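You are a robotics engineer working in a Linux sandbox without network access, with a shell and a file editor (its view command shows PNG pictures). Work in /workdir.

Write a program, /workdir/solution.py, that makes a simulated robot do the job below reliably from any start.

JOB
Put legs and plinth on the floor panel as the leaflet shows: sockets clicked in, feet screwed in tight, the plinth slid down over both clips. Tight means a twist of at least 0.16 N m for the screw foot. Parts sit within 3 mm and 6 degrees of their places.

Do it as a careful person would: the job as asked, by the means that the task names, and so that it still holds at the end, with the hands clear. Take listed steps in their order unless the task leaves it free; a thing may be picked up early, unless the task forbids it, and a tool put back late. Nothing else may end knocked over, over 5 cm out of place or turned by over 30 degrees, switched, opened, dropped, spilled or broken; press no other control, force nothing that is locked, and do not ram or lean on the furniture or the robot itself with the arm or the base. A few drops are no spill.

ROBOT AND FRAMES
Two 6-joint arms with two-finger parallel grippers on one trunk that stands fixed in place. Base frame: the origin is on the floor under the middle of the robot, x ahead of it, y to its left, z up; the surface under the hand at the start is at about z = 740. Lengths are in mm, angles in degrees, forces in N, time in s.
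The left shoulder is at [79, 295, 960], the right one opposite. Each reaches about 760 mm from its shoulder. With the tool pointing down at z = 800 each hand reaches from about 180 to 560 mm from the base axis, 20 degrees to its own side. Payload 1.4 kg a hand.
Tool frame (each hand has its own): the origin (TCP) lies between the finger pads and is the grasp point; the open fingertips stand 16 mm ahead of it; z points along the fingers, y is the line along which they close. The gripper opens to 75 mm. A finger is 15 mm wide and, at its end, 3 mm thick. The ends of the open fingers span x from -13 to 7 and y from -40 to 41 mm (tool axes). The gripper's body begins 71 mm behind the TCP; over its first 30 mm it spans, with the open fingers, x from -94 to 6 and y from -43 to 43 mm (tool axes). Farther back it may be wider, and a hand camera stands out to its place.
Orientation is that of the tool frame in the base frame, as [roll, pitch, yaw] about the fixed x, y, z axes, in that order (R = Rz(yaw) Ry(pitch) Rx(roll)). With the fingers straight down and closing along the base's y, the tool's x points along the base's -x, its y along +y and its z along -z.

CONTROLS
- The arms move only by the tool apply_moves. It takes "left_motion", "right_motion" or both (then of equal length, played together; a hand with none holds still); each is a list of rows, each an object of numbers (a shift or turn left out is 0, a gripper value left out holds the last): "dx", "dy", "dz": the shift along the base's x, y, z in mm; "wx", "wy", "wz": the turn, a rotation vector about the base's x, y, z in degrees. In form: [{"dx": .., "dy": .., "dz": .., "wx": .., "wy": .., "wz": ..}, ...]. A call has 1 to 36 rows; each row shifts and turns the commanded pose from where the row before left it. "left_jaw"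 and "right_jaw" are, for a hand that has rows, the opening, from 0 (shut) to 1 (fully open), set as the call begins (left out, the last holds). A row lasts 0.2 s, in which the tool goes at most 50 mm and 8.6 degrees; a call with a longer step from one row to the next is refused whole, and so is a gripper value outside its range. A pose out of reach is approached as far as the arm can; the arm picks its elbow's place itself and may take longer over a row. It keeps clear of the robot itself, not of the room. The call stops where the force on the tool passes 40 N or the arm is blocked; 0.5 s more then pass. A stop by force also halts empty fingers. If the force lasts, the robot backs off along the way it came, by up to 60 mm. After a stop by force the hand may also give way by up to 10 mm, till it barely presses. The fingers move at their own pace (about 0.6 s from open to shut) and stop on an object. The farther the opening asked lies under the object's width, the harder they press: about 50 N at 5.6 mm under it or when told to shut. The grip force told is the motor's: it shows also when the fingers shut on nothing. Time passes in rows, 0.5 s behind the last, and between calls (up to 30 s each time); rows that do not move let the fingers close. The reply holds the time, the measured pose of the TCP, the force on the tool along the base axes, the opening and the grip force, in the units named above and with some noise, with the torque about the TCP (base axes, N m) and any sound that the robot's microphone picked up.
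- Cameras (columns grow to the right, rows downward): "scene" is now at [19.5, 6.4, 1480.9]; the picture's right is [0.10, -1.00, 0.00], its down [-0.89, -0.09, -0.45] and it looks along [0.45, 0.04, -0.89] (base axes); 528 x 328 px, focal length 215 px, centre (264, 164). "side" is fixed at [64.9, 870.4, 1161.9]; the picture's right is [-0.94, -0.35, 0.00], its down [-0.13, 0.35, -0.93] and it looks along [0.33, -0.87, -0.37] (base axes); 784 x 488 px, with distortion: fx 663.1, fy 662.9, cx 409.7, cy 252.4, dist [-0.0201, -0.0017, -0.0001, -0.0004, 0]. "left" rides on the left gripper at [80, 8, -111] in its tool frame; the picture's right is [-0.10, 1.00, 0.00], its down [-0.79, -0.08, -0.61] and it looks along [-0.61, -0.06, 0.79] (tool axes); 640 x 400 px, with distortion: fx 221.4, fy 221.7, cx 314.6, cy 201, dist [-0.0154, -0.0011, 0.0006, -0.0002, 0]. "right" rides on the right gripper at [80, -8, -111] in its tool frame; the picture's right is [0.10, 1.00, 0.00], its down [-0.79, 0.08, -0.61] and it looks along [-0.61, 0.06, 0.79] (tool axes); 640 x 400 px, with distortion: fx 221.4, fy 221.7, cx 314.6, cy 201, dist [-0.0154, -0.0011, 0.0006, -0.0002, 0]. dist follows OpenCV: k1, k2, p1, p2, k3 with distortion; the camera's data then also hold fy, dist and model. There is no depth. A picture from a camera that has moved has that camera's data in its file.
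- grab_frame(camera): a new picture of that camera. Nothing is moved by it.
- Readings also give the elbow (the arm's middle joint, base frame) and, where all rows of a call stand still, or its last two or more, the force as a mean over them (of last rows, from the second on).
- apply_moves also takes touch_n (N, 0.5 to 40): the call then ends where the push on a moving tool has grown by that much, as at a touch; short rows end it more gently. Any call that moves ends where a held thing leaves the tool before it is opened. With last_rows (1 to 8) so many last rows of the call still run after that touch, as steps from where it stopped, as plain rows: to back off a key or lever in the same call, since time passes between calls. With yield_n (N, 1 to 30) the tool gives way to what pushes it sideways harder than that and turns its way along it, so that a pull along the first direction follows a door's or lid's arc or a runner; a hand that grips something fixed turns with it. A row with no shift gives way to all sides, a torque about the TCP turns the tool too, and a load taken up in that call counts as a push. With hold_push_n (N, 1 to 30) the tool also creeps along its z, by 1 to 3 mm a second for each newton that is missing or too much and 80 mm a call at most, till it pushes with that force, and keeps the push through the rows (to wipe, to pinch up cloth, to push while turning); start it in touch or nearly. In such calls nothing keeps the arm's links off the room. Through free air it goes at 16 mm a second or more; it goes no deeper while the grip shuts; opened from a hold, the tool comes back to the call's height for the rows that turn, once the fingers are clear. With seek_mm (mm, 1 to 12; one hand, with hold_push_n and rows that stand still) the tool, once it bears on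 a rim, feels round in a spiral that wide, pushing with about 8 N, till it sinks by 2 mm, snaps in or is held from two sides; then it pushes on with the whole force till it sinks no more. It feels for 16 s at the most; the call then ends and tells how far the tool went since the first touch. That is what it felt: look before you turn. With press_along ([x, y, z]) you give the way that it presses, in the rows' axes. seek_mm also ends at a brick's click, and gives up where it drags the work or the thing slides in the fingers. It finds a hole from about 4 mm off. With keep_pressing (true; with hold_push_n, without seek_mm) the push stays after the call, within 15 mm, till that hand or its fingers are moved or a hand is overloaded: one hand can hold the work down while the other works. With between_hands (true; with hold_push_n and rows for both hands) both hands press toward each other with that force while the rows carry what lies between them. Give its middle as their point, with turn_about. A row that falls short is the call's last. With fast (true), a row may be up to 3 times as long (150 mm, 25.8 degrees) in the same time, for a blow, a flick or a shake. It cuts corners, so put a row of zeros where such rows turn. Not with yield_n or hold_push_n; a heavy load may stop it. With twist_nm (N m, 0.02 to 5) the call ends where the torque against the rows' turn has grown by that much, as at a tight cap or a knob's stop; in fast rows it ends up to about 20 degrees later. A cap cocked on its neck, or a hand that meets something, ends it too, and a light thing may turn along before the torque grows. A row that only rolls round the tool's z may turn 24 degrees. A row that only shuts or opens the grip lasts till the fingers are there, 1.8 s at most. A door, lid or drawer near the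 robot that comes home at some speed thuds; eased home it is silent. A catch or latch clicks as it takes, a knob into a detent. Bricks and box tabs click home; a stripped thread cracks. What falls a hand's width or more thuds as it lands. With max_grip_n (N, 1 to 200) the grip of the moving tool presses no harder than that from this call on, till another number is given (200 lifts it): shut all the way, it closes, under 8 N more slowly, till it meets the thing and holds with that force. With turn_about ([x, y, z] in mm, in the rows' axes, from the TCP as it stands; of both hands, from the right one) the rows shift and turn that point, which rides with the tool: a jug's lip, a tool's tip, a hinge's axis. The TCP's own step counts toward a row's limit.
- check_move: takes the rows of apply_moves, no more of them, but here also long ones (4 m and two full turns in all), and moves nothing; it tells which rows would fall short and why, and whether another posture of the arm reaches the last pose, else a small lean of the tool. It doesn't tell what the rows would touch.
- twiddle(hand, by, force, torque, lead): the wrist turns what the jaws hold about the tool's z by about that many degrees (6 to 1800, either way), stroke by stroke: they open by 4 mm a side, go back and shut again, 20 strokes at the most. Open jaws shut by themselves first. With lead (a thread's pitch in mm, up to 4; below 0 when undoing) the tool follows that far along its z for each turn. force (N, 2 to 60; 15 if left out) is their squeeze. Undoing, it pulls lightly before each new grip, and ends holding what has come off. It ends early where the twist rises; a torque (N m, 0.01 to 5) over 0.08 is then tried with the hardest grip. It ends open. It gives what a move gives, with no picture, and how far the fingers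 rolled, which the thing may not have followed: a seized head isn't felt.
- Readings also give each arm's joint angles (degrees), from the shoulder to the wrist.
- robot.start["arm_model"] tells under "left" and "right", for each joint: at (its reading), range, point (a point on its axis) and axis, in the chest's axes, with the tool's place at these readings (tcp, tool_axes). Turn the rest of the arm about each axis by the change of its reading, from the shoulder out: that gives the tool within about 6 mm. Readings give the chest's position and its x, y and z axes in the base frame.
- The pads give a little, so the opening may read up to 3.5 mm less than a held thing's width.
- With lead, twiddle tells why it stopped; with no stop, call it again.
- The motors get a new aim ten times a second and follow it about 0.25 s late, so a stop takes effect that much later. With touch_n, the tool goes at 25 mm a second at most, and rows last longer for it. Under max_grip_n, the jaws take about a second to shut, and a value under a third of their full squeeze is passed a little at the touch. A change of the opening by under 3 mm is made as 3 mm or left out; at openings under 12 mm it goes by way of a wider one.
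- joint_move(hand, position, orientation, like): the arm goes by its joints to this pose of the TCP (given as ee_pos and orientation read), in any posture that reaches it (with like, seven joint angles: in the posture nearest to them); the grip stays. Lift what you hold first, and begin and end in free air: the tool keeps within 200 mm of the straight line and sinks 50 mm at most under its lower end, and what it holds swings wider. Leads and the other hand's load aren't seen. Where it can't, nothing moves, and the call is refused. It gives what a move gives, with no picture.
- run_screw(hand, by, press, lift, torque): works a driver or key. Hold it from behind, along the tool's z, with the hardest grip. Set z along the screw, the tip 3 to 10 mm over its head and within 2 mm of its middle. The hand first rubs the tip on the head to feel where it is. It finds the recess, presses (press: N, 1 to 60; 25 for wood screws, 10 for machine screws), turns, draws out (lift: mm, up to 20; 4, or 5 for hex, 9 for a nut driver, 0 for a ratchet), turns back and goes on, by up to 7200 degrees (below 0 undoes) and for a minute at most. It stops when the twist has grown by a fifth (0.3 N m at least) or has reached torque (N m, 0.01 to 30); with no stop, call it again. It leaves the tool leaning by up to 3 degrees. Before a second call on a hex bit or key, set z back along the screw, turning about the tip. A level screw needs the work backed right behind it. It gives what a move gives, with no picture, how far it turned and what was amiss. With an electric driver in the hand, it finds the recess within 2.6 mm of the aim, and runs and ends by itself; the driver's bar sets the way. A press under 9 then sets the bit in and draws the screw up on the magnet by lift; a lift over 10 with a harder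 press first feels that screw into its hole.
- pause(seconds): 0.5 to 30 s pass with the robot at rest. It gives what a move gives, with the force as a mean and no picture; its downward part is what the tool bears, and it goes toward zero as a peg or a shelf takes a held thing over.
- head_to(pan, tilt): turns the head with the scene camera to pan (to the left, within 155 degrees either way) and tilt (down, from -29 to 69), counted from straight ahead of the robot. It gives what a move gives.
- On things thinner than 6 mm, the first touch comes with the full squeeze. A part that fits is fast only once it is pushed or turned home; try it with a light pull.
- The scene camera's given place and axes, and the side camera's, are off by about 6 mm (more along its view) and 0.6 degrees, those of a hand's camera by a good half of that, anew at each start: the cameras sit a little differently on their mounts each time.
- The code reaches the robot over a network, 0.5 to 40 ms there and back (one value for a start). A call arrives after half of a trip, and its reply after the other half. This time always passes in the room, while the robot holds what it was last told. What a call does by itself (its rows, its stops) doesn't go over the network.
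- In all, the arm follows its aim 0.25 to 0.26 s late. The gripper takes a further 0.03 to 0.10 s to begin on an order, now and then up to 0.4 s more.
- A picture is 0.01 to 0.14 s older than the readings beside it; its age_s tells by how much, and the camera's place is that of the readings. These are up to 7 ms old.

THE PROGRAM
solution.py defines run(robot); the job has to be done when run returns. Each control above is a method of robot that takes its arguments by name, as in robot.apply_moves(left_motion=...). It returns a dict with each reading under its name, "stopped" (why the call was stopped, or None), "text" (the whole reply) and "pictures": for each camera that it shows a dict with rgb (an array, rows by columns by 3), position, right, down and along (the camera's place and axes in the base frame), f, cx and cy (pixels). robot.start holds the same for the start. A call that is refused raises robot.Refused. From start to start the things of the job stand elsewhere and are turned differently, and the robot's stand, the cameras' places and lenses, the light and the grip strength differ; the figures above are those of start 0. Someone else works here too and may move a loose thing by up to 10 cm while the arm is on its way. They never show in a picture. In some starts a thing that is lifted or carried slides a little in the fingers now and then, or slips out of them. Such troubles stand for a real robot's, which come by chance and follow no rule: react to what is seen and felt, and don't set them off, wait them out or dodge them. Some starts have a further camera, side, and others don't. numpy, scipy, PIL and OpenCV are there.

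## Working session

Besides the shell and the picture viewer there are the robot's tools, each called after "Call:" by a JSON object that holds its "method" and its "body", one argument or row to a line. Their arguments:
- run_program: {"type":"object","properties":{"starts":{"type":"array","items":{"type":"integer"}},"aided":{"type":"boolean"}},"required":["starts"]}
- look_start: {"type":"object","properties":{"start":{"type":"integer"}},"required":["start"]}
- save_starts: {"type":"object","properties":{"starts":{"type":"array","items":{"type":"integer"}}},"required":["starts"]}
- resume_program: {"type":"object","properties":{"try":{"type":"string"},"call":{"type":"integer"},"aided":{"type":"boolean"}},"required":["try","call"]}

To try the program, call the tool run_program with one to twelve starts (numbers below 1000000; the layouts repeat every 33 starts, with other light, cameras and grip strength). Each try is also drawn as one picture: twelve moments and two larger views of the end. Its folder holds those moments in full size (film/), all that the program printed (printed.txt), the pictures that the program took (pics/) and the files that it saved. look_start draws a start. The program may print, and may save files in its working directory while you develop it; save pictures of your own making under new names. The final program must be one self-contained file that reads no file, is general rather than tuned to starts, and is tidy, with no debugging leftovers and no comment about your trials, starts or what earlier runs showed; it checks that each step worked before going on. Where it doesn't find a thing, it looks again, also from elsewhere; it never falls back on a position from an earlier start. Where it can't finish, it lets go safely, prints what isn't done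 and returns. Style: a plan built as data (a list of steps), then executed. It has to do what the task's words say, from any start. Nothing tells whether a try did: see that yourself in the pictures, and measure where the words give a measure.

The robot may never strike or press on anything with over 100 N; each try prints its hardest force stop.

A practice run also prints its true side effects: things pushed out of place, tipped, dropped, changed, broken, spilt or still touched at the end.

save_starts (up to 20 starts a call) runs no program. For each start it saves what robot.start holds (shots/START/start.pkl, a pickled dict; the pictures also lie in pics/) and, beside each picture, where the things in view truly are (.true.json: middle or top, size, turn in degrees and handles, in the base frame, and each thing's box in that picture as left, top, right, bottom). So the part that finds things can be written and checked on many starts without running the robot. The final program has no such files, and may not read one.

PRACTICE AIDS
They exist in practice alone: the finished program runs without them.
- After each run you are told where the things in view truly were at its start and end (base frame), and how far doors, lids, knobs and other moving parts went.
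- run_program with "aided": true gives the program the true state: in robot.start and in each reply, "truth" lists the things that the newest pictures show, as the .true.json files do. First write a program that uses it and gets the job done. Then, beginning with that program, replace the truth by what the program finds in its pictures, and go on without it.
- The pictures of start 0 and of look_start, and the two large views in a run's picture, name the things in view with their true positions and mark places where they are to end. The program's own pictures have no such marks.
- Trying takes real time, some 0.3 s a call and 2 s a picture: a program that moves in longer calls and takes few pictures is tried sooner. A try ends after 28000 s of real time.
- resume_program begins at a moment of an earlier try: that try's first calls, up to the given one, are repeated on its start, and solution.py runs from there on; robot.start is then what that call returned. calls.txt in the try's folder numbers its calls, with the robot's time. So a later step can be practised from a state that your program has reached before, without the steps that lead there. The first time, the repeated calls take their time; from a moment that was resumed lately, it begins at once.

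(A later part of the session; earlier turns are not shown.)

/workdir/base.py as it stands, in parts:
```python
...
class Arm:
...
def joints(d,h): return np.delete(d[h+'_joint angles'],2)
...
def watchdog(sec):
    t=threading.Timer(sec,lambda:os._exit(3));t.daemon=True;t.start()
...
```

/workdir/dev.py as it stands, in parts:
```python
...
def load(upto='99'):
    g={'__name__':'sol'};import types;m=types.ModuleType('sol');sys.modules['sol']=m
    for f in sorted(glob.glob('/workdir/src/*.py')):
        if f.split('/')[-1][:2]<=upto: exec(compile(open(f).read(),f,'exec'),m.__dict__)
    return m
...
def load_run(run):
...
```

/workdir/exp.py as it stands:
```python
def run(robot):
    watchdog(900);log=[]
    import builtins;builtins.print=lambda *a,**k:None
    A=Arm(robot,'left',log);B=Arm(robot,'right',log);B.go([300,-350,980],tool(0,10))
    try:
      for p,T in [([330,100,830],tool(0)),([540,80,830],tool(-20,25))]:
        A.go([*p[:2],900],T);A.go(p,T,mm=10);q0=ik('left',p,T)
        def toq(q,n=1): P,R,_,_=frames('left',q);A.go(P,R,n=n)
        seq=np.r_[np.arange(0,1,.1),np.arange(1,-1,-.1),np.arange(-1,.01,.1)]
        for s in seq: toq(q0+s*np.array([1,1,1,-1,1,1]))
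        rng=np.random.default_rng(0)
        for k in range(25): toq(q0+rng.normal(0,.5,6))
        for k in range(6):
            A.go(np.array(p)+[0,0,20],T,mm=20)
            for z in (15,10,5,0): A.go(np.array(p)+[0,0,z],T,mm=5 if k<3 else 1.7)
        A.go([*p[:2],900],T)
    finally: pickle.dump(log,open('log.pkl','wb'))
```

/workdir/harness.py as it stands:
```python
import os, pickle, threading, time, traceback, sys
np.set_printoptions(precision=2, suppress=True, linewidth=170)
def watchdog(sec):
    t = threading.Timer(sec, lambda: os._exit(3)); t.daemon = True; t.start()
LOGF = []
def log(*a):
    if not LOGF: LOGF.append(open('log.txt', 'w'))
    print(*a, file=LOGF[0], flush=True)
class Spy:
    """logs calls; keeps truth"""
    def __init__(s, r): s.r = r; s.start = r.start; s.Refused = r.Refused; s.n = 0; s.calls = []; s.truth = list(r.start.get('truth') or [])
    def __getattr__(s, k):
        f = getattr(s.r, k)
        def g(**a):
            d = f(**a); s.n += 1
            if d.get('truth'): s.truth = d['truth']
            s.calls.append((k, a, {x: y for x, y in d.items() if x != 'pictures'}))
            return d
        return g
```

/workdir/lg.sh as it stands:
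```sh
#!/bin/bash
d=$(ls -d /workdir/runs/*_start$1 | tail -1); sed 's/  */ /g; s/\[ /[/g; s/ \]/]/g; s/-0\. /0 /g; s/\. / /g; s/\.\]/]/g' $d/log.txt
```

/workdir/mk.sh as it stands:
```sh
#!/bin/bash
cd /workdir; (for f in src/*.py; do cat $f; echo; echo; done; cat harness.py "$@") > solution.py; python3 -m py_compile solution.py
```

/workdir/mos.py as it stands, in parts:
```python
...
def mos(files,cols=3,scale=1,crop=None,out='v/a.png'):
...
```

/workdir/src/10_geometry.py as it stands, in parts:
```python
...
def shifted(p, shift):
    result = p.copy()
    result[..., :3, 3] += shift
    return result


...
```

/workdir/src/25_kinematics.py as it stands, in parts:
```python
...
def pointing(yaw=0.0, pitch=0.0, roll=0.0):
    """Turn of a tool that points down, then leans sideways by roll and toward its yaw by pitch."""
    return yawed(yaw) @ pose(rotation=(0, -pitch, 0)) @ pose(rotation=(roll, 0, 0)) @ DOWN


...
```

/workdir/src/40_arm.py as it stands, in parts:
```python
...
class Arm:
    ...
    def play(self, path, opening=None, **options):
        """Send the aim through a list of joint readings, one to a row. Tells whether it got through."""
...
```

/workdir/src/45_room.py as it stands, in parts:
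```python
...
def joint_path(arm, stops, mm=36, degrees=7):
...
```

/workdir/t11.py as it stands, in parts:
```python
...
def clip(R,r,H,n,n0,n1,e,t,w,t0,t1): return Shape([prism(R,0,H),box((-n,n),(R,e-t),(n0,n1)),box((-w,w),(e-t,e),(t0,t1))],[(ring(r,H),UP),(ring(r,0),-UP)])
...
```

View /workdir/start0/pics/000_side.png

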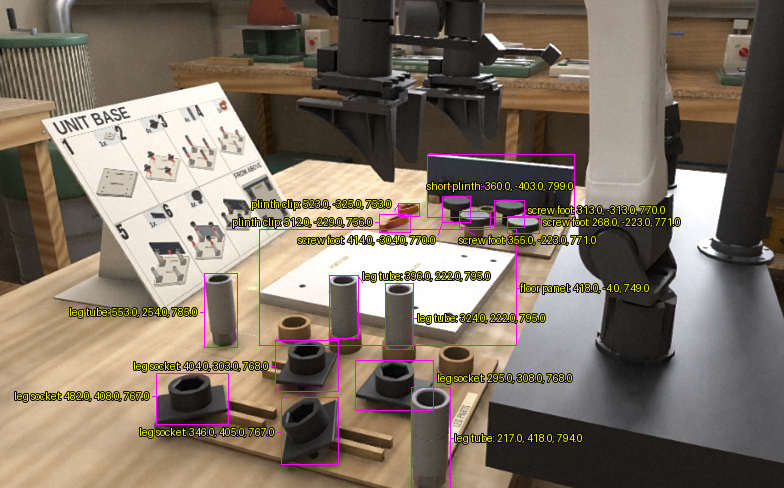

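```bash
cd /workdir; ls runs; ./lg.sh 0 | cut -c1-260 | head -90; cat tr.py mos.py; python3 -c "
import json
d=json.load(open('shots/0/pics/000_scene.true.json'));print(json.dumps(d)[:2500])"
```

```text
002_start1
004_start0
005_start0
005_start1
005_start8
006_start0
007_start1
008_start0
008_start20
008_start23
008_start4
008_start9
009_start0
010_start0
choose socket 8.408771411679579 2 [-26.86 -33.09 -76.58]
refit 0.49 [1.41 -4.27 -0.95 -2.05 -0.79 0.15]
at grasp #6 [0.3 0.6 0.6 0.2 -0.2 -0.1] lag [-0.1 -1.6 -1 -0.4 0.3 0.3] F [-0.3 0.2 0.5] T [0.04 0.08 -0.02] o 61.9
shut #7 [0.1 -0.6 0.5 -0.3 0.3 0.1] lag [0.1 -0.4 -0.9 0.1 -0.2 0] F [0.5 0.2 0.8] T [0.06 -0.03 -0.01] o 40.9
see #10 held 0.31 [-1.1 0.3 -0.6 0.1 -2.1 3] panel 0.86 [2.1 -2.2 -0.3 -0.1 0.1 0.1] ERR [-2.4 2.9 30.1 -1.7 -2.2 -2.4]
see #12 held 0.31 [0 0 -0.1 0 0 0.1] panel 0.85 [2.1 -4.2 -0.2 -0.1 0.2 -0.2] ERR [0.9 2.9 17.9 0 -0.2 0.1]
hover #14 [-0.8 -1 12.3 0.1 0 0] lag [0.1 -1.2 -0.8 -0.1 0.1 -0.1] F [-1.4 0.7 -0.2] T [0 0 -0.01] o 39.1
touch #15 [-1.3 -2.2 10.5 0 -0.1 -0.1] lag [0.6 0 -3.4 0 0.2 0.1] F [-4.1 3 0.3] T [-0.03 0.01 -0.04] o 39.1
dq [0.02 1.48 0.84 1.71 0.96 -0.02]
load #16 [-0.2 -2.2 9.6 0 -0.3 0.2] lag [-10.4 11 -25 3.1 3.1 0.2] F [0.1 -1 4] T [-0.04 -0.12 0.02] o 39.1
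spiral4 #17 [0.8 -2.5 9.1 0.1 -1 -0.3] lag [-11.4 11.3 -24.6 3.1 3.7 0.8] F [-1.5 2.1 3.3] T [-0.03 -0.13 -0.01] o 38.9
spiral7 #18 [-2.6 1.9 10 0.8 0.3 0.5] lag [-8 6.9 -25.4 2.3 2.5 -0.1] F [-1.4 2.8 5.1] T [-0.03 -0.12 0.02] o 37.3
spiral10 #19 [-1.3 3.8 6.8 1 0.7 0.8] lag [-9.3 5 -22.2 2.1 2.1 -0.4] F [0.2 1.3 4.8] T [0.07 0.08 0.1] o 37.1
see #20 held 0.23 [-0.7 0 -0.4 0 0.6 1.9] panel 0.83 [1.5 -4.7 -0.8 0.1 0.2 -0.2] ERR [0.1 5.6 7.1 1.5 -0.4 -0.6]
press8 #21 [-2.2 6 5.1 1.2 1 1.4] lag [-22 24.9 -53.9 6.8 5.5 0.3] F [-2.1 2.1 9.3] T [-0.03 0.13 0.01] o 37.1
press14 #22 [-3.1 7.3 3.8 1.8 1.6 1.7] lag [-41.1 45 -85.3 11.5 9.2 0.4] F [0 1.5 15.4] T [-0.05 0.24 0] o 37.1
press20 #23 [-3.1 6.4 2.7 0.3 2.8 1.7] lag [0 0 0 0 0 0] F [3 -1.9 1.3] T [-0.06 0.08 -0.01] o 37.1 stops so far: 1 stopped in row 4 (left hand): the arm was blocked; the commanded pose is now the measured one
unload #25 [0.2 4.6 7.9 0.3 1.4 1.9] lag [-0.7 0.1 -1.3 -0.5 0.7 -0.2] F [3.4 -1.7 -0.4] T [-0.02 -0.02 0.02] o 37.1 stops so far: 1
open #26 [0.7 5.4 7.9 0.4 0.9 2.1] lag [-1.1 -0.7 -1.2 -0.6 1.2 -0.4] F [0.4 1 2] T [-0.03 0.04 0] o 59.9 stops so far: 1
choose socket 4.558278915588446 163 [4.45 -10.48 51.91]
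refit 0.54 [0.48 2.04 -0.42 -0.5 0.26 0.24]
at grasp #34 [-0.4 -0.3 -1.3 0 0.1 -0.1] lag [2.3 -4.7 1.7 0.7 -1.5 0.3] F [-1.1 0.8 -0.2] T [0.02 -0.02 -0.01] o 63.0 stops so far: 1
shut #35 [-0.1 -0.4 -1.2 0 0 -0.1] lag [2 -4.6 1.5 0.8 -1.4 0.3] F [-0.3 1 0.9] T [0 0.01 0] o 38.0 stops so far: 1
see #38 held 0.61 [-0.7 0.1 0.1 -0.2 -2.5 -3.5] panel 0.73 [2.3 -3.1 -0.6 0 0.1 -0.2] ERR [-5.6 9.6 31.2 -0.5 -1 3.8]
see #40 held 0.62 [0.1 0 -0.1 0 0 -0.1] panel 0.46 [2.1 -0.8 -0.1 -0.1 0.1 0] ERR [-1.9 2.9 15.9 1.4 0.3 -0]
hover #42 [0.4 -1.7 15.8 -0.2 0.1 -0] lag [3.3 -2.2 1 -1.6 -0.4 0.2] F [3.4 -1.2 -0.5] T [0.02 0.01 0.05] o 38.0 stops so far: 1
touch #43 [1.6 -1.5 10.4 -0.3 -0.3 -0] lag [2 -2.5 -1.4 -1.5 0 0.2] F [-0.1 0 0.6] T [0.02 0.01 0.01] o 37.8 stops so far: 1
dq [0.01 1.21 0.6 -0.19 -0.22 0]
load #44 [0.4 -2.6 9.7 -0.2 -0.2 -0.2] lag [-2.2 0.5 -13.5 -1.2 1.4 0.4] F [3.3 -0.7 4.8] T [-0.05 -0.11 -0.02] o 37.8 stops so far: 1
spiral4 #45 [1 -1.5 9.2 -0.4 -0.2 -0] lag [-2.8 -0.7 -13 -1 1.4 0.2] F [-2.2 1.1 3] T [0.01 -0.1 -0.02] o 37.6 stops so far: 1
spiral7 #46 [1.4 -1.3 9.8 0 0 0.2] lag [-3.2 -0.8 -13.6 -1.4 1.2 -0] F [3.4 -0.4 3.8] T [0.01 -0.11 -0.01] o 37.6 stops so far: 1
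spiral10 #47 [1.9 -0.3 9.3 -0.3 -0.3 0.2] lag [-3.7 -1.9 -13.1 -1.1 1.5 -0] F [-2.3 1.5 2.3] T [-0.02 -0.07 -0.04] o 37.6 stops so far: 1
spiral10 #48 [0.4 -0.9 9.5 0 0.4 0.3] lag [-2.1 -1.2 -13.3 -1.4 0.8 -0.1] F [-1.2 0 5.1] T [-0.02 -0.15 0.03] o 37.4 stops so far: 1
see #49 held 0.59 [0 0 -0.1 -0.1 -0.4 -1.1] panel 0.74 [2.5 -2.2 -0.8 0.1 0.2 -0.1] ERR [-0.2 1.8 10.2 -0.5 0.1 1.5]
unload #51 [-1.8 3.3 10.2 2 0.1 -0.1] lag [1.1 -2.2 -0.1 -1.1 0.1 0.2] F [0 -0.3 0.9] T [-0.02 -0.01 0.03] o 37.4 stops so far: 1
open #52 [-2.3 3.5 10.2 2.4 0.4 -0.1] lag [1.6 -2.4 -0.1 -1.5 -0.2 0.2] F [-0.4 0.3 0.3] T [0.01 0.01 0.01] o 60.5 stops so far: 1
choose socket 3.4888081467617753 249 [2.41 -11.51 -0.4]
refit 0.27 [3.22 -0.22 0.84 -0.72 1.14 -0.73]
at grasp #61 [-0.9 0.1 -1.9 -0.2 0.2 0] lag [2.9 -3.2 5.9 -0.7 -2 0.4] F [0.5 -0.6 -1.1] T [0 0 -0.03] o 60.5 stops so far: 1
shut #62 [-0.4 0 -0.5 -0.1 0.1 0.1] lag [2.5 -3.1 4.5 -0.8 -1.9 0.3] F [0.9 0.2 1] T [0 0 0.01] o 41.0 stops so far: 1
see #65 held 0.51 [-0.9 0.1 1 -0.2 -4.6 -1.5] panel 0.59 [1.1 -0.7 0.7 -0.1 0.1 -0.1] ERR [-3.1 3.5 27.3 -1.9 -2.8 1.5]
see #67 held 0.51 [0 0 0 0 -0.1 0] panel 0.61 [1.7 -0.8 0.2 0 0.1 0] ERR [-3.2 4.4 16.3 1.4 0.3 -0.1]
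hover #68 [0.4 -0.7 14.1 0.2 -0.1 -0.3] lag [1.9 -2.9 1.1 -1.7 -0.4 0.3] F [-1.6 0.2 -0.3] T [0.05 0 0.01] o 41.0 stops so far: 1
touch #69 [0.4 -1.1 11 0 -0.3 -0.3] lag [2 -2.5 -2 -1.5 -0.2 0.3] F [-0.4 -0.1 0.4] T [-0.01 0.02 0.03] o 41.0 stops so far: 1
dq [0.02 1.17 0.61 0 0.03 0]
load #70 [0.7 -0.5 9.4 0 -0.1 -0.3] lag [-2.1 2.5 -12.4 0 0.6 0.3] F [0.4 -1 4.8] T [-0.01 -0.11 0.01] o 41.0 stops so far: 1
spiral4 #71 [0.4 -0.8 9.3 0.2 -0.1 -0.2] lag [-1.8 2.8 -12.4 -0.2 0.6 0.2] F [-0.5 -0.9 4.9] T [0 -0.13 -0.02] o 41.0 stops so far: 1
spiral7 #72 [0.5 -0.9 9.2 0 -0.2 0] lag [-1.9 2.9 -12.2 0 0.7 -0] F [-1.9 1.6 2.8] T [-0.01 -0.08 0.01] o 41.0 stops so far: 1
spiral10 #73 [0 -1.6 3.6 0 0.3 -0.9] lag [-1.4 3.7 -6.6 0 0.2 1] F [-1.6 2 2.5] T [-0.08 -0.14 -0.19] o 40.9 stops so far: 1
see #74 held 0.52 [-0.3 -0.1 -0.2 -0.1 -1.6 -1.1] panel 0.61 [2.1 0.3 0.2 0 0 0.1] ERR [0.1 -1.8 3.8 -1.2 -0.5 0.2]
press8 #75 [-1.6 -2 2.7 0.7 0.5 -1.3] lag [-6.7 15.3 -29.6 2.6 2 0.4] F [-2.1 1.1 8.1] T [-0.05 -0.15 -0.06] o 40.9 stops so far: 1
press14 #76 [-1.4 -1.5 0.4 0.8 0.6 -1.3] lag [-13.7 25.7 -46.6 5.1 3.4 0.4] F [0.4 -0.5 13.7] T [-0.07 -0.05 -0.06] o 40.9 stops so far: 1
press20 #77 [-0.8 0.1 -2.9 0.8 0.5 -1.5] lag [-21.9 35.7 -61.9 7.5 5 0.6] F [-0.4 2.5 18.8] T [-0.32 -0.03 -0.18] o 40.7 heard: snap stops so far: 1
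unload #79 [-1.8 -3 -0.3 1.1 1.1 -2] lag [0.3 0.4 -0.3 -0.5 -0.5 0.2] F [4.2 -1.5 -0.3] T [-0.18 0.3 -0.06] o 40.7 stops so far: 1
open #80 [-3 -0.7 -1.8 1.6 1.3 -2] lag [1.5 -1.9 1.2 -1 -0.6 0.2] F [0.5 -0.4 0.2] T [-0.01 -0.01 -0.01] o 59.8 stops so far: 1
choose socket 4.1900590243784235 179 [11.69 10.64 60.86]
refit 0.4 [-1.84 0.75 0.33 -0.71 -0.31 0.48]
at grasp #89 [-0.7 0 -1 0.2 0 0.1] lag [4.2 -3.3 3.3 0.9 -2 -0.1] F [0.9 0.2 -0.5] T [0 0.01 0] o 62.6 stops so far: 1
shut #90 [-0.8 -0.3 -1 0.1 0 0.1] lag [4.3 -3 3.3 1.1 -2 -0.1] F [-0.6 -0.7 0.8] T [-0.04 -0.02 0] o 38.9 stops so far: 1
see #93 held 0.51 [-1.7 0.4 0.2 0.4 -3.2 -0.3] panel 0.49 [1.3 -1.4 0.6 0.1 0 -0.1] ERR [-1 5.7 27.5 -1.5 -1.3 0.4]
see #95 held 0.53 [0 0.1 -0.1 0.1 -0.1 -0] panel 0.50 [1.7 -1.6 0.2 0 -0.1 -0.1] ERR [-2.4 6 16.6 1.1 0.7 0]
hover #97 [-0.9 -0.3 12.8 0.3 0.2 -0] lag [3.2 -4 2.1 -2 -0.7 0.1] F [1 -0.6 -0.1] T [0.02 0.01 -0.02] o 38.9 stops so far: 1
touch #98 [0.8 -2.2 10 -0.1 -0.2 -0.1] lag [1.5 -2.1 0.1 -1.6 -0.3 0.1] F [0.5 -0.7 0.1] T [-0.03 0 0] o 38.9 stops so far: 1
dq [0.01 0.81 0.5 0.18 -0.1 0.02]
load #99 [0.9 -1.3 8.8 -0.2 -0.4 -1] lag [-4.1 0.5 -4.9 -0.8 1.2 1] F [0.2 -0.1 1.5] T [-0.01 -0.01 -0.19] o 38.9 stops so far: 1
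spiral4 #100 [0.6 -1.5 6.7 -0.1 -0.4 -1.2] lag [-3.8 0.8 -2.8 -0.9 1.1 1.2] F [-0.9 0.7 0.1] T [-0.03 0 -0.18] o 38.9 stops so far: 1
see #101 held 0.51 [0.1 0 -0.1 0.1 0 -0.1] panel 0.52 [2.2 -1.2 -0.5 -0.1 -0.1 0.2] ERR [0.6 -0.7 7.2 0 -0.3 -1.4]
press8 #102 [0.5 -1 4.5 0.3 -0.4 -1.6] lag [-13.1 9.6 -18.1 1.5 2.9 0.4] F [0.2 0 12.2] T [-0.06 -0.08 0.03] o 38.9 stops so far: 1
press14 #103 [0.2 -0.8 2.7 0.5 -0.3 -1.6] lag [-22.9 16.3 -25.8 2.7 5 0.4] F [0.4 -0.3 14.3] T [-0.06 -0.02 0] o 38.9 stops so far: 1
press20 #104 [-0.5 0.4 -0.1 0.8 -0.1 -1.8] lag [-32.6 21.9 -31.8 3.7 6.9 0.6] F [1.3 0.6 20.5] T [-0.47 0.18 -0.06] o 38.5 heard: snap stops so far: 1
unload #106 [-0.3 -2.4 0.6 0.9 0.3 -2] lag [0.2 0.1 0.1 -0.2 -0.2 0] F [0.4 1 0.4] T [-0.37 0.17 -0.09] o 38.5 stops so far: 1
open #107 [0.4 -0.7 0.5 1.7 0.2 -1.9] lag [-0.5 -1.7 0.2 -1 -0.2 -0.1] F [-1 1.4 0.1] T [0.01 0.01 -0.04] o 59.6 stops so far: 1
import json,pickle
def truth(s):
    th={}
    for c in ['scene','left','right','side']:
        try: t=json.load(open(f'/workdir/shots/{s}/pics/000_{c}.true.json'))['things']
        except: continue
        for x in t: th[(x['name'],tuple(x['centre']))]=x
    return [th[k] for k in sorted(th)]
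def start(s): return pickle.load(open(f'/workdir/shots/{s}/start.pkl','rb'))
import sys,cv2,numpy as np,glob
def mos(files,cols=3,scale=1,crop=None,out='v/a.png'):
    ims=[]
    for f in files:
        i=cv2.imread(f) if isinstance(f,str) else f
        if isinstance(f,str):
            if 'left' in f or 'right' in f: i=i[::-1,::-1]
            if crop: i=i[crop[1]:crop[3],crop[0]:crop[2]]
        i=cv2.resize(i,None,fx=scale,fy=scale,interpolation=cv2.INTER_CUBIC)
        if isinstance(f,str): cv2.putText(i,f.split('/')[-1][:-4],(3,14),0,.5,(0,0,255),1)
        ims.append(i)
    H=max(i.shape[0] for i in ims);W=max(i.shape[1] for i in ims);rows=-(-len(ims)//cols);M=np.zeros((H*rows,W*cols,3),np.uint8)
    for k,i in enumerate(ims):M[k//cols*H:k//cols*H+i.shape[0],k%cols*W:k%cols*W+i.shape[1]]=i
    cv2.imwrite(out,M)
if __name__=='__main__':
    run=sys.argv[1];ids=sys.argv[2].split(',');cols=int(sys.argv[3]);sc=float(sys.argv[4]);crop=list(map(int,sys.argv[5].split(','))) if len(sys.argv)>5 and sys.argv[5]!='-' else None
    mos([glob.glob(f'runs/{run}/pics/{int(i):03d}_*.png')[0] for i in ids],cols,sc,crop,sys.argv[6] if len(sys.argv)>6 else 'v/a.png')
{"time_s": 0.0, "things": [{"name": "floor panel", "centre": [418.0, -4.0, 749.0], "size": [298.0, 300.0, 18.0], "yaw": -92.0, "tilt": 0, "foot_top_z": [740.0, 758.0], "box": [228, 121, 314, 201]}, {"name": "leg tube", "centre": [217.0, 418.0, 794.0], "size": [33.0, 33.0, 90.0], "yaw": -140.0, "tilt": 0, "foot_top_z": [749.0, 839.0], "box": [131, 183, 153, 201]}, {"name": "plinth clip", "centre": [512.0, -229.0, 756.0], "size": [42.0, 58.0, 14.0], "yaw": 141.0, "tilt": 21, "foot_top_z": [737.0, 774.0]}, {"name": "leg tube", "centre": [324.0, 222.0, 795.0], "size": [33.0, 33.0, 90.0], "yaw": -90.0, "tilt": 0, "foot_top_z":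 [750.0, 840.0], "box": [200, 159, 215, 177]}, {"name": "plinth clip", "centre": [523.0, -325.0, 753.0], "size": [42.0, 58.0, 14.0], "yaw": 41.0, "tilt": 14, "foot_top_z": [738.0, 768.0], "box": [349, 137, 364, 147]}, {"name": "leg tube", "centre": [396.0, 222.0, 795.0], "size": [33.0, 33.0, 90.0], "yaw": -90.0, "tilt": 0, "foot_top_z": [750.0, 840.0], "box": [205, 141, 218, 159]}, {"name": "leg tube", "centre": [553.0, 254.0, 785.0], "size": [33.0, 33.0, 90.0], "yaw": 9.0, "tilt": 0, "foot_top_z": [740.0, 830.0], "box": [211, 109, 219, 128]}, {"name": "short plinth", "centre": [360.0, -403.0, 799.0], "size": [298.0, 25.0, 100.0], "yaw": 0.0, "tilt": 0, "foot_top_z": [749.0, 849.0], "box": [377, 132, 410, 223]}, {"name": "leg socket", "centre": [346.0, 405.0, 767.0], "size": [54.0, 70.0, 36.0], "yaw": -156.0, "tilt": 23, "foot_top_z": [740.0, 794.0], "box": [153, 155, 173, 171]}, {"name": "leg socket", "centre": [482.0, 408.0, 767.0], "size": [54.0, 70.0, 36.0], "yaw": -50.0, "tilt": 3, "foot_top_z": [748.0, 787.0], "box": [167, 134, 183, 142]}, {"name": "leg socket", "centre": [295.0, 308.0, 768.0], "size": [54.0, 70.0, 36.0], "yaw": -90.0, "tilt": 0, "foot_top_z": [750.0, 786.0], "box": [175, 169, 195, 188]}, {"name": "leg socket", "centre": [404.0, 303.0, 768.0], "size": [54.0, 70.0, 36.0], "yaw": 12.0, "tilt": 0, "foot_top_z": [750.0, 786.0], "box": [184, 144, 203, 159]}, {"name": "screw foot", "centre": [268.0, -223.0, 771.0], "size": [54.0, 54.0, 42.0], "yaw": -90.0, "tilt": 0, "foot_top_z": [750.0, 792.0], "box": [328, 190, 345, 206]}, {"name": "screw foot", "centre": [313.0, -313.0, 770.0], "size": [54.0, 54.0, 42.0], "yaw": -83.0, "tilt": 2, "foot_top_z": [748.0, 792.0], "box": [353, 180, 371, 196]}, {"name": "screw foot", "centre": [355.0, -223.0, 771.0], "size":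 [54.0, 54.0, 42.0], "yaw": -90.0, "tilt": 0, "foot_top_z": [750.0, 
```

```bash
cd /workdir; grep -n "seek" e2.py exp.py base.py | head; cat > e4.py <<'EOF'
def run(robot):
    watchdog(600); robot = Spy(robot)
    arms = [Arm(robot, 'left', 1), Arm(robot, 'right', -1)]
    for a in arms:
        for P in [((330, 250, 900), 0), ((520, 200, 920), 25)]:
            q0 = a.build.joints(shifted(pointing(0, P[1]), np.array(P[0]) * (1, a.side, 1)))
            a.play(joint_path(a, [a.aim, q0])); log(a.name, q0)
            for amp, n in ((4, 6), (4, 2)):
                L = []
                for s in (1, -1):
                    a.play(np.linspace(a.aim, q0 - s * amp, 4)[1:]); a.play(np.linspace(a.aim, q0, n + 1)[1:]); l1 = a.aim - a.joints
                    a.play([a.aim] * 10); L.append((l1, a.aim - a.joints))
                log(' n', n, 'band', (L[0][0] - L[1][0]) / 2, 'late', (L[0][1] - L[1][1]) / 2, 'sag', (L[0][1] + L[1][1]) / 2)
            b = a.joints; 
            for k in range(1, 7):
                a.play([q0 + .4 * k]); log('   rev', round(.4 * k, 1), a.joints - b)
EOF
./mk.sh e4.py
```

```text
(no output)
```

Call:
{"method": "run_program", "body": {
  "starts": [0,4],
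  "aided": true
}}

```text
start 0: the program ran to its end; ended at 106 s after 76 calls; force stops 0; side effects: none; picture: runs/011_start0/film.png
truly, at the start (base frame, mm): floor panel middle [418.0, -4.0, 749.0], turned -92.0 degrees; leg tube middle [217.0, 418.0, 794.0], turned -140.0 degrees; plinth clip middle [512.0, -229.0, 756.0], turned 141.0 degrees; leg tube middle [324.0, 222.0, 795.0], turned -90.0 degrees; plinth clip middle [523.0, -325.0, 753.0], turned 41.0 degrees; leg tube middle [396.0, 222.0, 795.0], turned -90.0 degrees; leg tube middle [553.0, 254.0, 785.0], turned 9.0 degrees; short plinth middle [360.0, -403.0, 799.0], turned 0.0 degrees; leg socket middle [346.0, 405.0, 767.0], turned -156.0 degrees; leg socket middle [482.0, 408.0, 767.0], turned -50.0 degrees; leg socket middle [295.0, 308.0, 768.0], turned -90.0 degrees; leg socket middle [404.0, 303.0, 768.0], turned 12.0 degrees; screw foot middle [268.0, -223.0, 771.0], turned -90.0 degrees; screw foot middle [313.0, -313.0, 770.0], turned -83.0 degrees; screw foot middle [355.0, -223.0, 771.0], turned -90.0 degrees; screw foot middle [414.0, -304.0, 770.0], turned -173.0 degrees
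truly, at the end (base frame, mm): floor panel middle [418.0, -4.0, 749.0], turned -92.0 degrees; leg tube middle [217.0, 418.0, 794.0], turned -140.0 degrees; plinth clip middle [512.0, -229.0, 756.0], turned 141.0 degrees; leg tube middle [324.0, 222.0, 795.0], turned -90.0 degrees; plinth clip middle [523.0, -325.0, 753.0], turned 41.0 degrees; leg tube middle [396.0, 222.0, 795.0], turned -90.0 degrees; leg tube middle [553.0, 254.0, 785.0], turned 9.0 degrees; short plinth middle [360.0, -403.0, 799.0], turned 0.0 degrees; leg socket middle [346.0, 405.0, 767.0], turned -156.0 degrees; leg socket middle [482.0, 408.0, 767.0], turned -50.0 degrees; leg socket middle [295.0, 308.0, 768.0], turned -90.0 degrees; leg socket middle [404.0, 303.0, 768.0], turned 12.0 degrees; screw foot middle [268.0, -223.0, 771.0], turned -90.0 degrees; screw foot middle [313.0, -313.0, 770.0], turned -83.0 degrees; screw foot middle [355.0, -223.0, 771.0], turned -90.0 degrees; screw foot middle [414.0, -304.0, 770.0], turned -173.0 degrees

start 4: the program ran to its end; ended at 104 s after 76 calls; force stops 0; side effects: none; picture: runs/011_start4/film.png
truly, at the start (base frame, mm): floor panel middle [410.0, 0.0, 749.0], turned -90.0 degrees; leg tube middle [285.0, 199.0, 794.0], turned 123.0 degrees; plinth clip middle [505.0, -220.0, 756.0], turned -114.0 degrees; leg tube middle [344.0, 199.0, 794.0], turned 16.0 degrees; plinth clip middle [556.0, -342.0, 756.0], turned -58.0 degrees; leg tube middle [429.0, 195.0, 794.0], turned 57.0 degrees; leg tube middle [653.0, 170.0, 757.0], turned 93.0 degrees; short plinth middle [438.0, -500.0, 752.0], turned 2.0 degrees; leg socket middle [379.0, 422.0, 767.0], turned -144.0 degrees; leg socket middle [522.0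, 394.0, 768.0], turned -97.0 degrees; leg socket middle [348.0, 313.0, 768.0], turned -91.0 degrees; leg socket middle [457.0, 299.0, 768.0], turned -63.0 degrees; screw foot middle [364.0, -210.0, 770.0], turned 17.0 degrees; screw foot middle [318.0, -310.0, 771.0], turned -90.0 degrees; screw foot middle [479.0, -292.0, 770.0], turned -90.0 degrees; screw foot middle [405.0, -310.0, 771.0], turned -90.0 degrees
truly, at the end (base frame, mm): floor panel middle [410.0, 0.0, 749.0], turned -90.0 degrees; leg tube middle [285.0, 199.0, 794.0], turned 123.0 degrees; plinth clip middle [505.0, -220.0, 756.0], turned -114.0 degrees; leg tube middle [344.0, 199.0, 794.0], turned 16.0 degrees; plinth clip middle [556.0, -342.0, 756.0], turned -58.0 degrees; leg tube middle [429.0, 195.0, 794.0], turned 57.0 degrees; leg tube middle [653.0, 170.0, 757.0], turned 93.0 degrees; short plinth middle [438.0, -500.0, 752.0], turned 2.0 degrees; leg socket middle [379.0, 422.0, 767.0], turned -144.0 degrees; leg socket middle [522.0, 394.0, 768.0], turned -97.0 degrees; leg socket middle [348.0, 313.0, 768.0], turned -91.0 degrees; leg socket middle [457.0, 299.0, 768.0], turned -63.0 degrees; screw foot middle [364.0, -210.0, 770.0], turned 17.0 degrees; screw foot middle [318.0, -310.0, 771.0], turned -90.0 degrees; screw foot middle [479.0, -292.0, 770.0], turned -90.0 degrees; screw foot middle [405.0, -310.0, 771.0], turned -90.0 degrees
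```

```bash
cd /workdir; ./lg.sh 0; ./lg.sh 4 | grep -v rev
```

```text
left [9.05 12.2 108.24 58.33 90 9.05]
 n 6 band [0.16 0.29 0.16 0.12 0.07 0.16] late [0.19 0.26 0.18 0.09 0.12 0.19] sag [-0.15 0.14 -0.08 -0.09 -0.19 0.05]
 n 2 band [0.42 0.21 0.17 -0.09 0.17 0.42] late [0.4 0.19 0.16 -0.07 0.17 0.4] sag [0.03 0.27 -0.32 0.11 0.1 0.03]
 rev 0.4 [0.24 0.16 0.23 0.35 0.18 -0.06]
 rev 0.8 [0.5 0.46 0.54 0.65 0.74 0.4]
 rev 1.2 [0.79 1.19 0.55 1.41 1.18 0.69]
 rev 1.6 [1.06 1.37 1.39 1.58 1.45 1.05]
 rev 2.0 [1.43 1.84 1.74 2.05 1.8 1.41]
 rev 2.4 [1.86 2.05 2.03 2.37 2.21 1.83]
left [13.1 31.33 77.21 45.24 95.58 11.91]
 n 6 band [0.01 0.27 0.14 0.11 0.05 0.06] late [0.04 0.35 0.03 0.21 0.1 0.1] sag [0.02 0.19 -0.47 0.17 0.02 -0.08]
 n 2 band [-0.03 0.2 0.34 -0.2 -0.06 -0.04] late [-0.03 0.21 0.37 -0.22 -0.01 -0.04] sag [-0.11 0.14 -0.62 0.23 -0.1 -0.17]
 rev 0.4 [0.29 0.03 0.15 0.3 0.35 0.13]
 rev 0.8 [0.59 0.06 0.55 0.65 0.57 0.39]
 rev 1.2 [1.11 0.8 0.56 1.3 1.24 1.1]
 rev 1.6 [1.52 0.98 1.13 1.52 1.4 1.38]
 rev 2.0 [1.99 1.65 1.14 2.39 1.78 1.6]
 rev 2.4 [2.2 1.88 2.1 2.32 2.01 2.18]
right [9.05 12.2 108.24 58.33 90 9.05]
 n 6 band [0.05 0.34 0.03 0.3 0.1 0.21] late [0.07 0.37 -0.03 0.33 0.1 0.22] sag [0.02 -0.12 -0.01 0.08 0.02 0.07]
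 n 2 band [0.06 0.08 0.29 0.04 0.09 0.11] late [0.01 0.03 0.32 -0.03 0.1 0.12] sag [0.02 -0.3 0.07 0.24 0.06 0.12]
 rev 0.4 [0.04 0.06 0.22 0.36 0.2 0.14]
 rev 0.8 [0.53 0.24 0.64 0.83 0.53 0.53]
 rev 1.2 [0.92 0.54 1.32 1.05 0.92 1.02]
 rev 1.6 [1.28 1.17 1.29 1.73 1.29 1.27]
 rev 2.0 [1.71 1.5 1.66 2.18 1.86 1.69]
 rev 2.4 [2.2 2.01 2.24 2.58 2.05 2.15]
right [13.1 31.33 77.21 45.24 95.58 11.91]
 n 6 band [0.12 0.21 0.37 -0.19 0.16 0.1] late [0.13 0.28 0.26 -0.1 0.17 0.16] sag [0.03 0.09 -0.42 0.38 0.03 0.03]
 n 2 band [0.06 0.39 -0.43 0.46 0.04 0.01] late [0.07 0.43 -0.45 0.47 0.19 0.11] sag [0.02 -0.04 0.08 -0.12 -0.04 -0.08]
 rev 0.4 [0.25 -0.2 0.88 -0.36 0.1 0.17]
 rev 0.8 [0.36 0.16 1.55 0.09 0.25 0.23]
 rev 1.2 [1.03 0.49 1.8 0.31 0.97 0.93]
 rev 1.6 [1.45 1.07 1.98 0.85 1.23 1.17]
 rev 2.0 [1.83 1.27 3 1.07 1.59 1.75]
 rev 2.4 [2.18 1.66 3.16 1.22 1.85 1.86]
left [9.05 12.2 108.24 58.33 90 9.05]
 n 6 band [0.15 0.12 0.16 0.15 0.19 0.1] late [0.09 0.11 0.13 0.1 0.2 0.09] sag [-0.03 0.14 -0.13 0.09 0.04 -0.02]
 n 2 band [0.18 0.37 -0.17 0.42 0.1 0.03] late [0.18 0.37 -0.2 0.35 0.12 0.03] sag [-0.05 0.02 0.11 -0.13 0.01 0]
left [13.1 31.33 77.21 45.24 95.58 11.91]
 n 6 band [0.15 0.45 -0.16 0.44 0.29 0.25] late [0.16 0.45 -0.16 0.43 0.3 0.26] sag [0 -0.26 0.15 -0.11 0.01 -0.07]
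 n 2 band [0.07 0.24 0.29 0.04 0.26 -0.1] late [0.09 0.2 0.35 -0.03 0.27 -0.09] sag [-0.18 -0.13 0.04 0.07 -0.08 -0.12]
right [9.05 12.2 108.24 58.33 90 9.05]
 n 6 band [0.18 0.13 0.11 0.19 0.19 0.08] late [0.2 0.12 0.11 0.16 0.29 0.1] sag [0.07 0.08 -0.18 0.17 0.15 0.07]
 n 2 band [-0.02 0.3 0.11 0.13 0.22 -0.02] late [-0.05 0.35 0.07 0.11 0.17 -0.05] sag [0.01 -0.22 0.02 0.1 0.08 0.11]
right [13.1 31.33 77.21 45.24 95.58 11.91]
 n 6 band [0.06 0.44 0.01 0.13 0.07 -0.07] late [0.03 0.44 -0.03 0.12 0.09 -0.05] sag [-0.11 -0.08 -0.22 0.2 -0.14 -0.07]
 n 2 band [0.23 0.05 0.31 0.33 0.33 0.19] late [0.27 0.01 0.07 0.31 0.36 0.2] sag [-0.09 0.17 -0.83 0.5 0.02 -0.01]
```

```bash
cd /workdir; cat dims.py; cat t15.py; ls runs/010_start0/pics | grep png | tr '\n' ' '; python3 - <<'EOF'
from dev import *
arms,st,V=load_run('010_start0')
ims=[]
for v in V:
    if v.n in (40,49,67,74,95,101):
        im=(255*(v.image[::-1,::-1,::-1]/255)**.6).clip(0,255).astype(np.uint8)[120:300,200:440]
        ims.append(np.ascontiguousarray(im))
print([v.n for v in V])
mos(ims,3,2.2)
EOF
```

```text
from dev import *
import dev,base

C=pickle.load(open('C.pkl','rb'))
def fingers(T,o):
    f=np.r_[box((-4,6),(0,3),(16,)),box((-47,6),(0,26),(-50,-70))]
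    sh=Shape([f+[0,o/2,0],(f+[0,o/2,0])*[1,-1,1],box((-94,8),(-45,45),(-140,-62))],spacing=30);return [(sh,T)]
def views(run,st):
    out=[];o={'left':75,'right':75}
    for l in pickle.load(open(f'runs/{run}/log.pkl','rb')):
        if l[0]!='pic':
            if l[0]!='start':o[l[1]]=l[-1][l[1]+'_opening']
        elif l[1] in o:
            h=l[1];v=View(l[2]['pictures'][h]);q=base.picq(h,v.stated[:3,3],v.stated[:3,:3])
            if q is None: continue
            v.camera=pose(*base.campose(h,q,C[st,h]));v.tool=pose(*base.truepose(h,q,C[st,h]));v.covers=fingers(v.tool,o[h]);v.h=h;v.o=o[h];out.append(v)
    return out
def dimfit(make,d,groups,free=None,its=6,slack=(3,3)):
    """groups: list of [pose, views]; dims by Gauss-Newton with poses marginalised"""
    d=dict(d);free=free or list(d)
    for it in range(its):
        sh=make(**d);N=len(free);H=np.eye(N)*.3;g=np.zeros(N);sup=[]
        alt=[make(**{**d,k:d[k]+.05}) for k in free]
        for G in groups:
            f=fit_edges(sh,G[0],G[1],slack,(4,3,2,2) if it<2 else (2,2));G[0]=T=f.place;sup.append(f.support);J=[];r=[];w=[]
            for v in G[1]:
                ch=v.open_edges(sh,T)
                if not len(ch):continue
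                fo,st,ja,we=v.match_edges(sh,T,ch,3 if it<3 else 2);cols=[]
                for a in alt:
                    from scipy.spatial import cKDTree
                    key=lambda s:np.c_[s.points,20*(s.first+s.second)]
                    i=cKDTree(key(a)).query(key(sh)[ch])[1];dp=(a.points[i]-sh.points[ch])/.05;dp-=sh.tangents[ch]*(dp*sh.tangents[ch]).sum(1)[:,None];dp[np.linalg.norm(dp,axis=1)>3]=0
                    cols.append((dp@T[:3,:3].T*ja[:,:3]).sum(1))
                J.append(np.c_[np.array(cols).T,ja]);r.append(fo);w.append(we*st/(1+(fo/(1 if it<3 else .5))**2)**1.5)
            J,r,w=map(np.concatenate,(J,r,w));A=J.T*w@J;b=J.T@(w*r);A[N:,N:]+=np.eye(6)*.1;K=A[:N,N:]@np.linalg.inv(A[N:,N:]);H+=A[:N,:N]-K@A[N:,:N];g+=b[:N]-K@b[N:]
        s=np.linalg.solve(H,g)
        for k,x in zip(free,s):d[k]+=x
    print({k:round(float(x),2) for k,x in d.items()},'sd',np.sqrt(np.diag(np.linalg.inv(H)))*.5,'sup',np.array(sup)[:8],np.mean(sup));return d
def panel(a,b,hx,y1,y2,y3,y4,r,t):
    return Shape([box((-a,a),(-b,b),(-t,0))],[(ring(r,0,16)+[x,y,0],UP) for x in(-hx,hx) for y in(y1,y2,y3,y4)],spacing=5)
def socket(a,b,t,R,h,hx):
    return Shape([box((-a,a),(-b,b),(0,t)),prism(R,t,h)],[(ring(hx,h,6,30),UP)])
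if __name__=='__main__':
    V0=views('005_start0',0);V1=views('005_start1',1);V6=views('006_start0',0)
    for pc in (0,.5):
        for v in V0+V1: v.centre=np.array([314.6,201])-pc
        G=[[pose([418,-4,758],[0,0,-92]),[v]] for v in V0[::2]]+[[pose([426,-7,758],[0,0,-88]),[v]] for v in V1[::2]]
        dimfit(panel,dict(a=149,b=150,hx=105,y1=105,y2=55,y3=-75,y4=-125,r=5,t=18),G,['a','hx','y1','y2','y3','y4','r','t'],its=4)
    for v in V0+V1: v.centre=np.array([314.6,201])
    G=[[pose([295,308,762],[0,0,-90]),V6[3:9]],[pose([404,303,762],[0,0,12]),V6[3:9]],[pose([482,408,762],[0,0,-50]),V6[3:9]]]
    d=dimfit(socket,dict(a=27,b=35,t=4,R=20,h=24,hx=16),G)
    for g in G:print(g[0][:3,3],turn_of(g[0]))
    mos([draw(v,[(socket(**d),G[0][0])],size=450) for v in (V6[3],V6[4],V6[7],V6[8])],4)
from dims import *
arms,st,V=load_run('009_start0');n={v[1]:w for v,w in zip(st['views'],V)};print(list(n))
g=st['panel']@pose((*LEG_PLACES[2],0));ims=[]
for k in (154,159):
    v=n[k];fh=max((fit_edges(SOCKET,shifted(g,[x,y,0]),[v],(4,4),(6,5,4,3,2,2)) for x in(0,3) for y in(0,-3)),key=lambda f:f.support)
    f=fit_edges(PANEL,st['panel'],[v],(3,.5),(5,4,3,2,2,2),[(SOCKET,fh.place)]);r=inverse(f.place)@fh.place;print(r[:3,3],turn_of(r),fh.support,np.sqrt(np.diag(np.linalg.inv(fh.information))),inverse(f.place)@v.camera[:,3])
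    ims.append(draw(v,[(SOCKET,fh.place)],size=640,pad=15,gamma=.5))
v=View(picture('009_start0',[n for n,c in piclist('009_start0') if c=='side'][-1],'side'));ims.append(draw(v,[(SOCKET,raised(g,0))],size=640,pad=45,gamma=.5))
v=n[85] if 85 in n else n[84];ims.append(draw(v,[(SOCKET,st['panel']@pose((*LEG_PLACES[0],10)))],size=640,pad=15,gamma=.5))
mos(ims,2)
000_left.png 000_right.png 000_scene.png 000_side.png 004_left.png 013_left.png 015_left.png 027_left.png 036_left.png 039_left.png 049_left.png 051_left.png 065_left.png 070_left.png 073_left.png 084_left.png 086_left.png 095_left.png 103_left.png 106_left.png 116_left.png 118_left.png 125_left.png 133_left.png [4, 13, 15, 27, 36, 39, 49, 51, 65, 70, 73, 84, 86, 95, 103, 106, 116, 118, 125, 133]
```

```bash
cd /workdir; python3 - <<'EOF'
from dev import *
arms,st,V=load_run('010_start0')
ims=[]
for v in V:
    if v.n in (27,65,86,95,118,125):
        im=(255*(v.image[::-1,::-1,::-1]/255)**.6).clip(0,255).astype(np.uint8)[110:290,200:440]
        ims.append(np.ascontiguousarray(im))
mos(ims,3,2.2)
EOF
```

```text
(no output)
```

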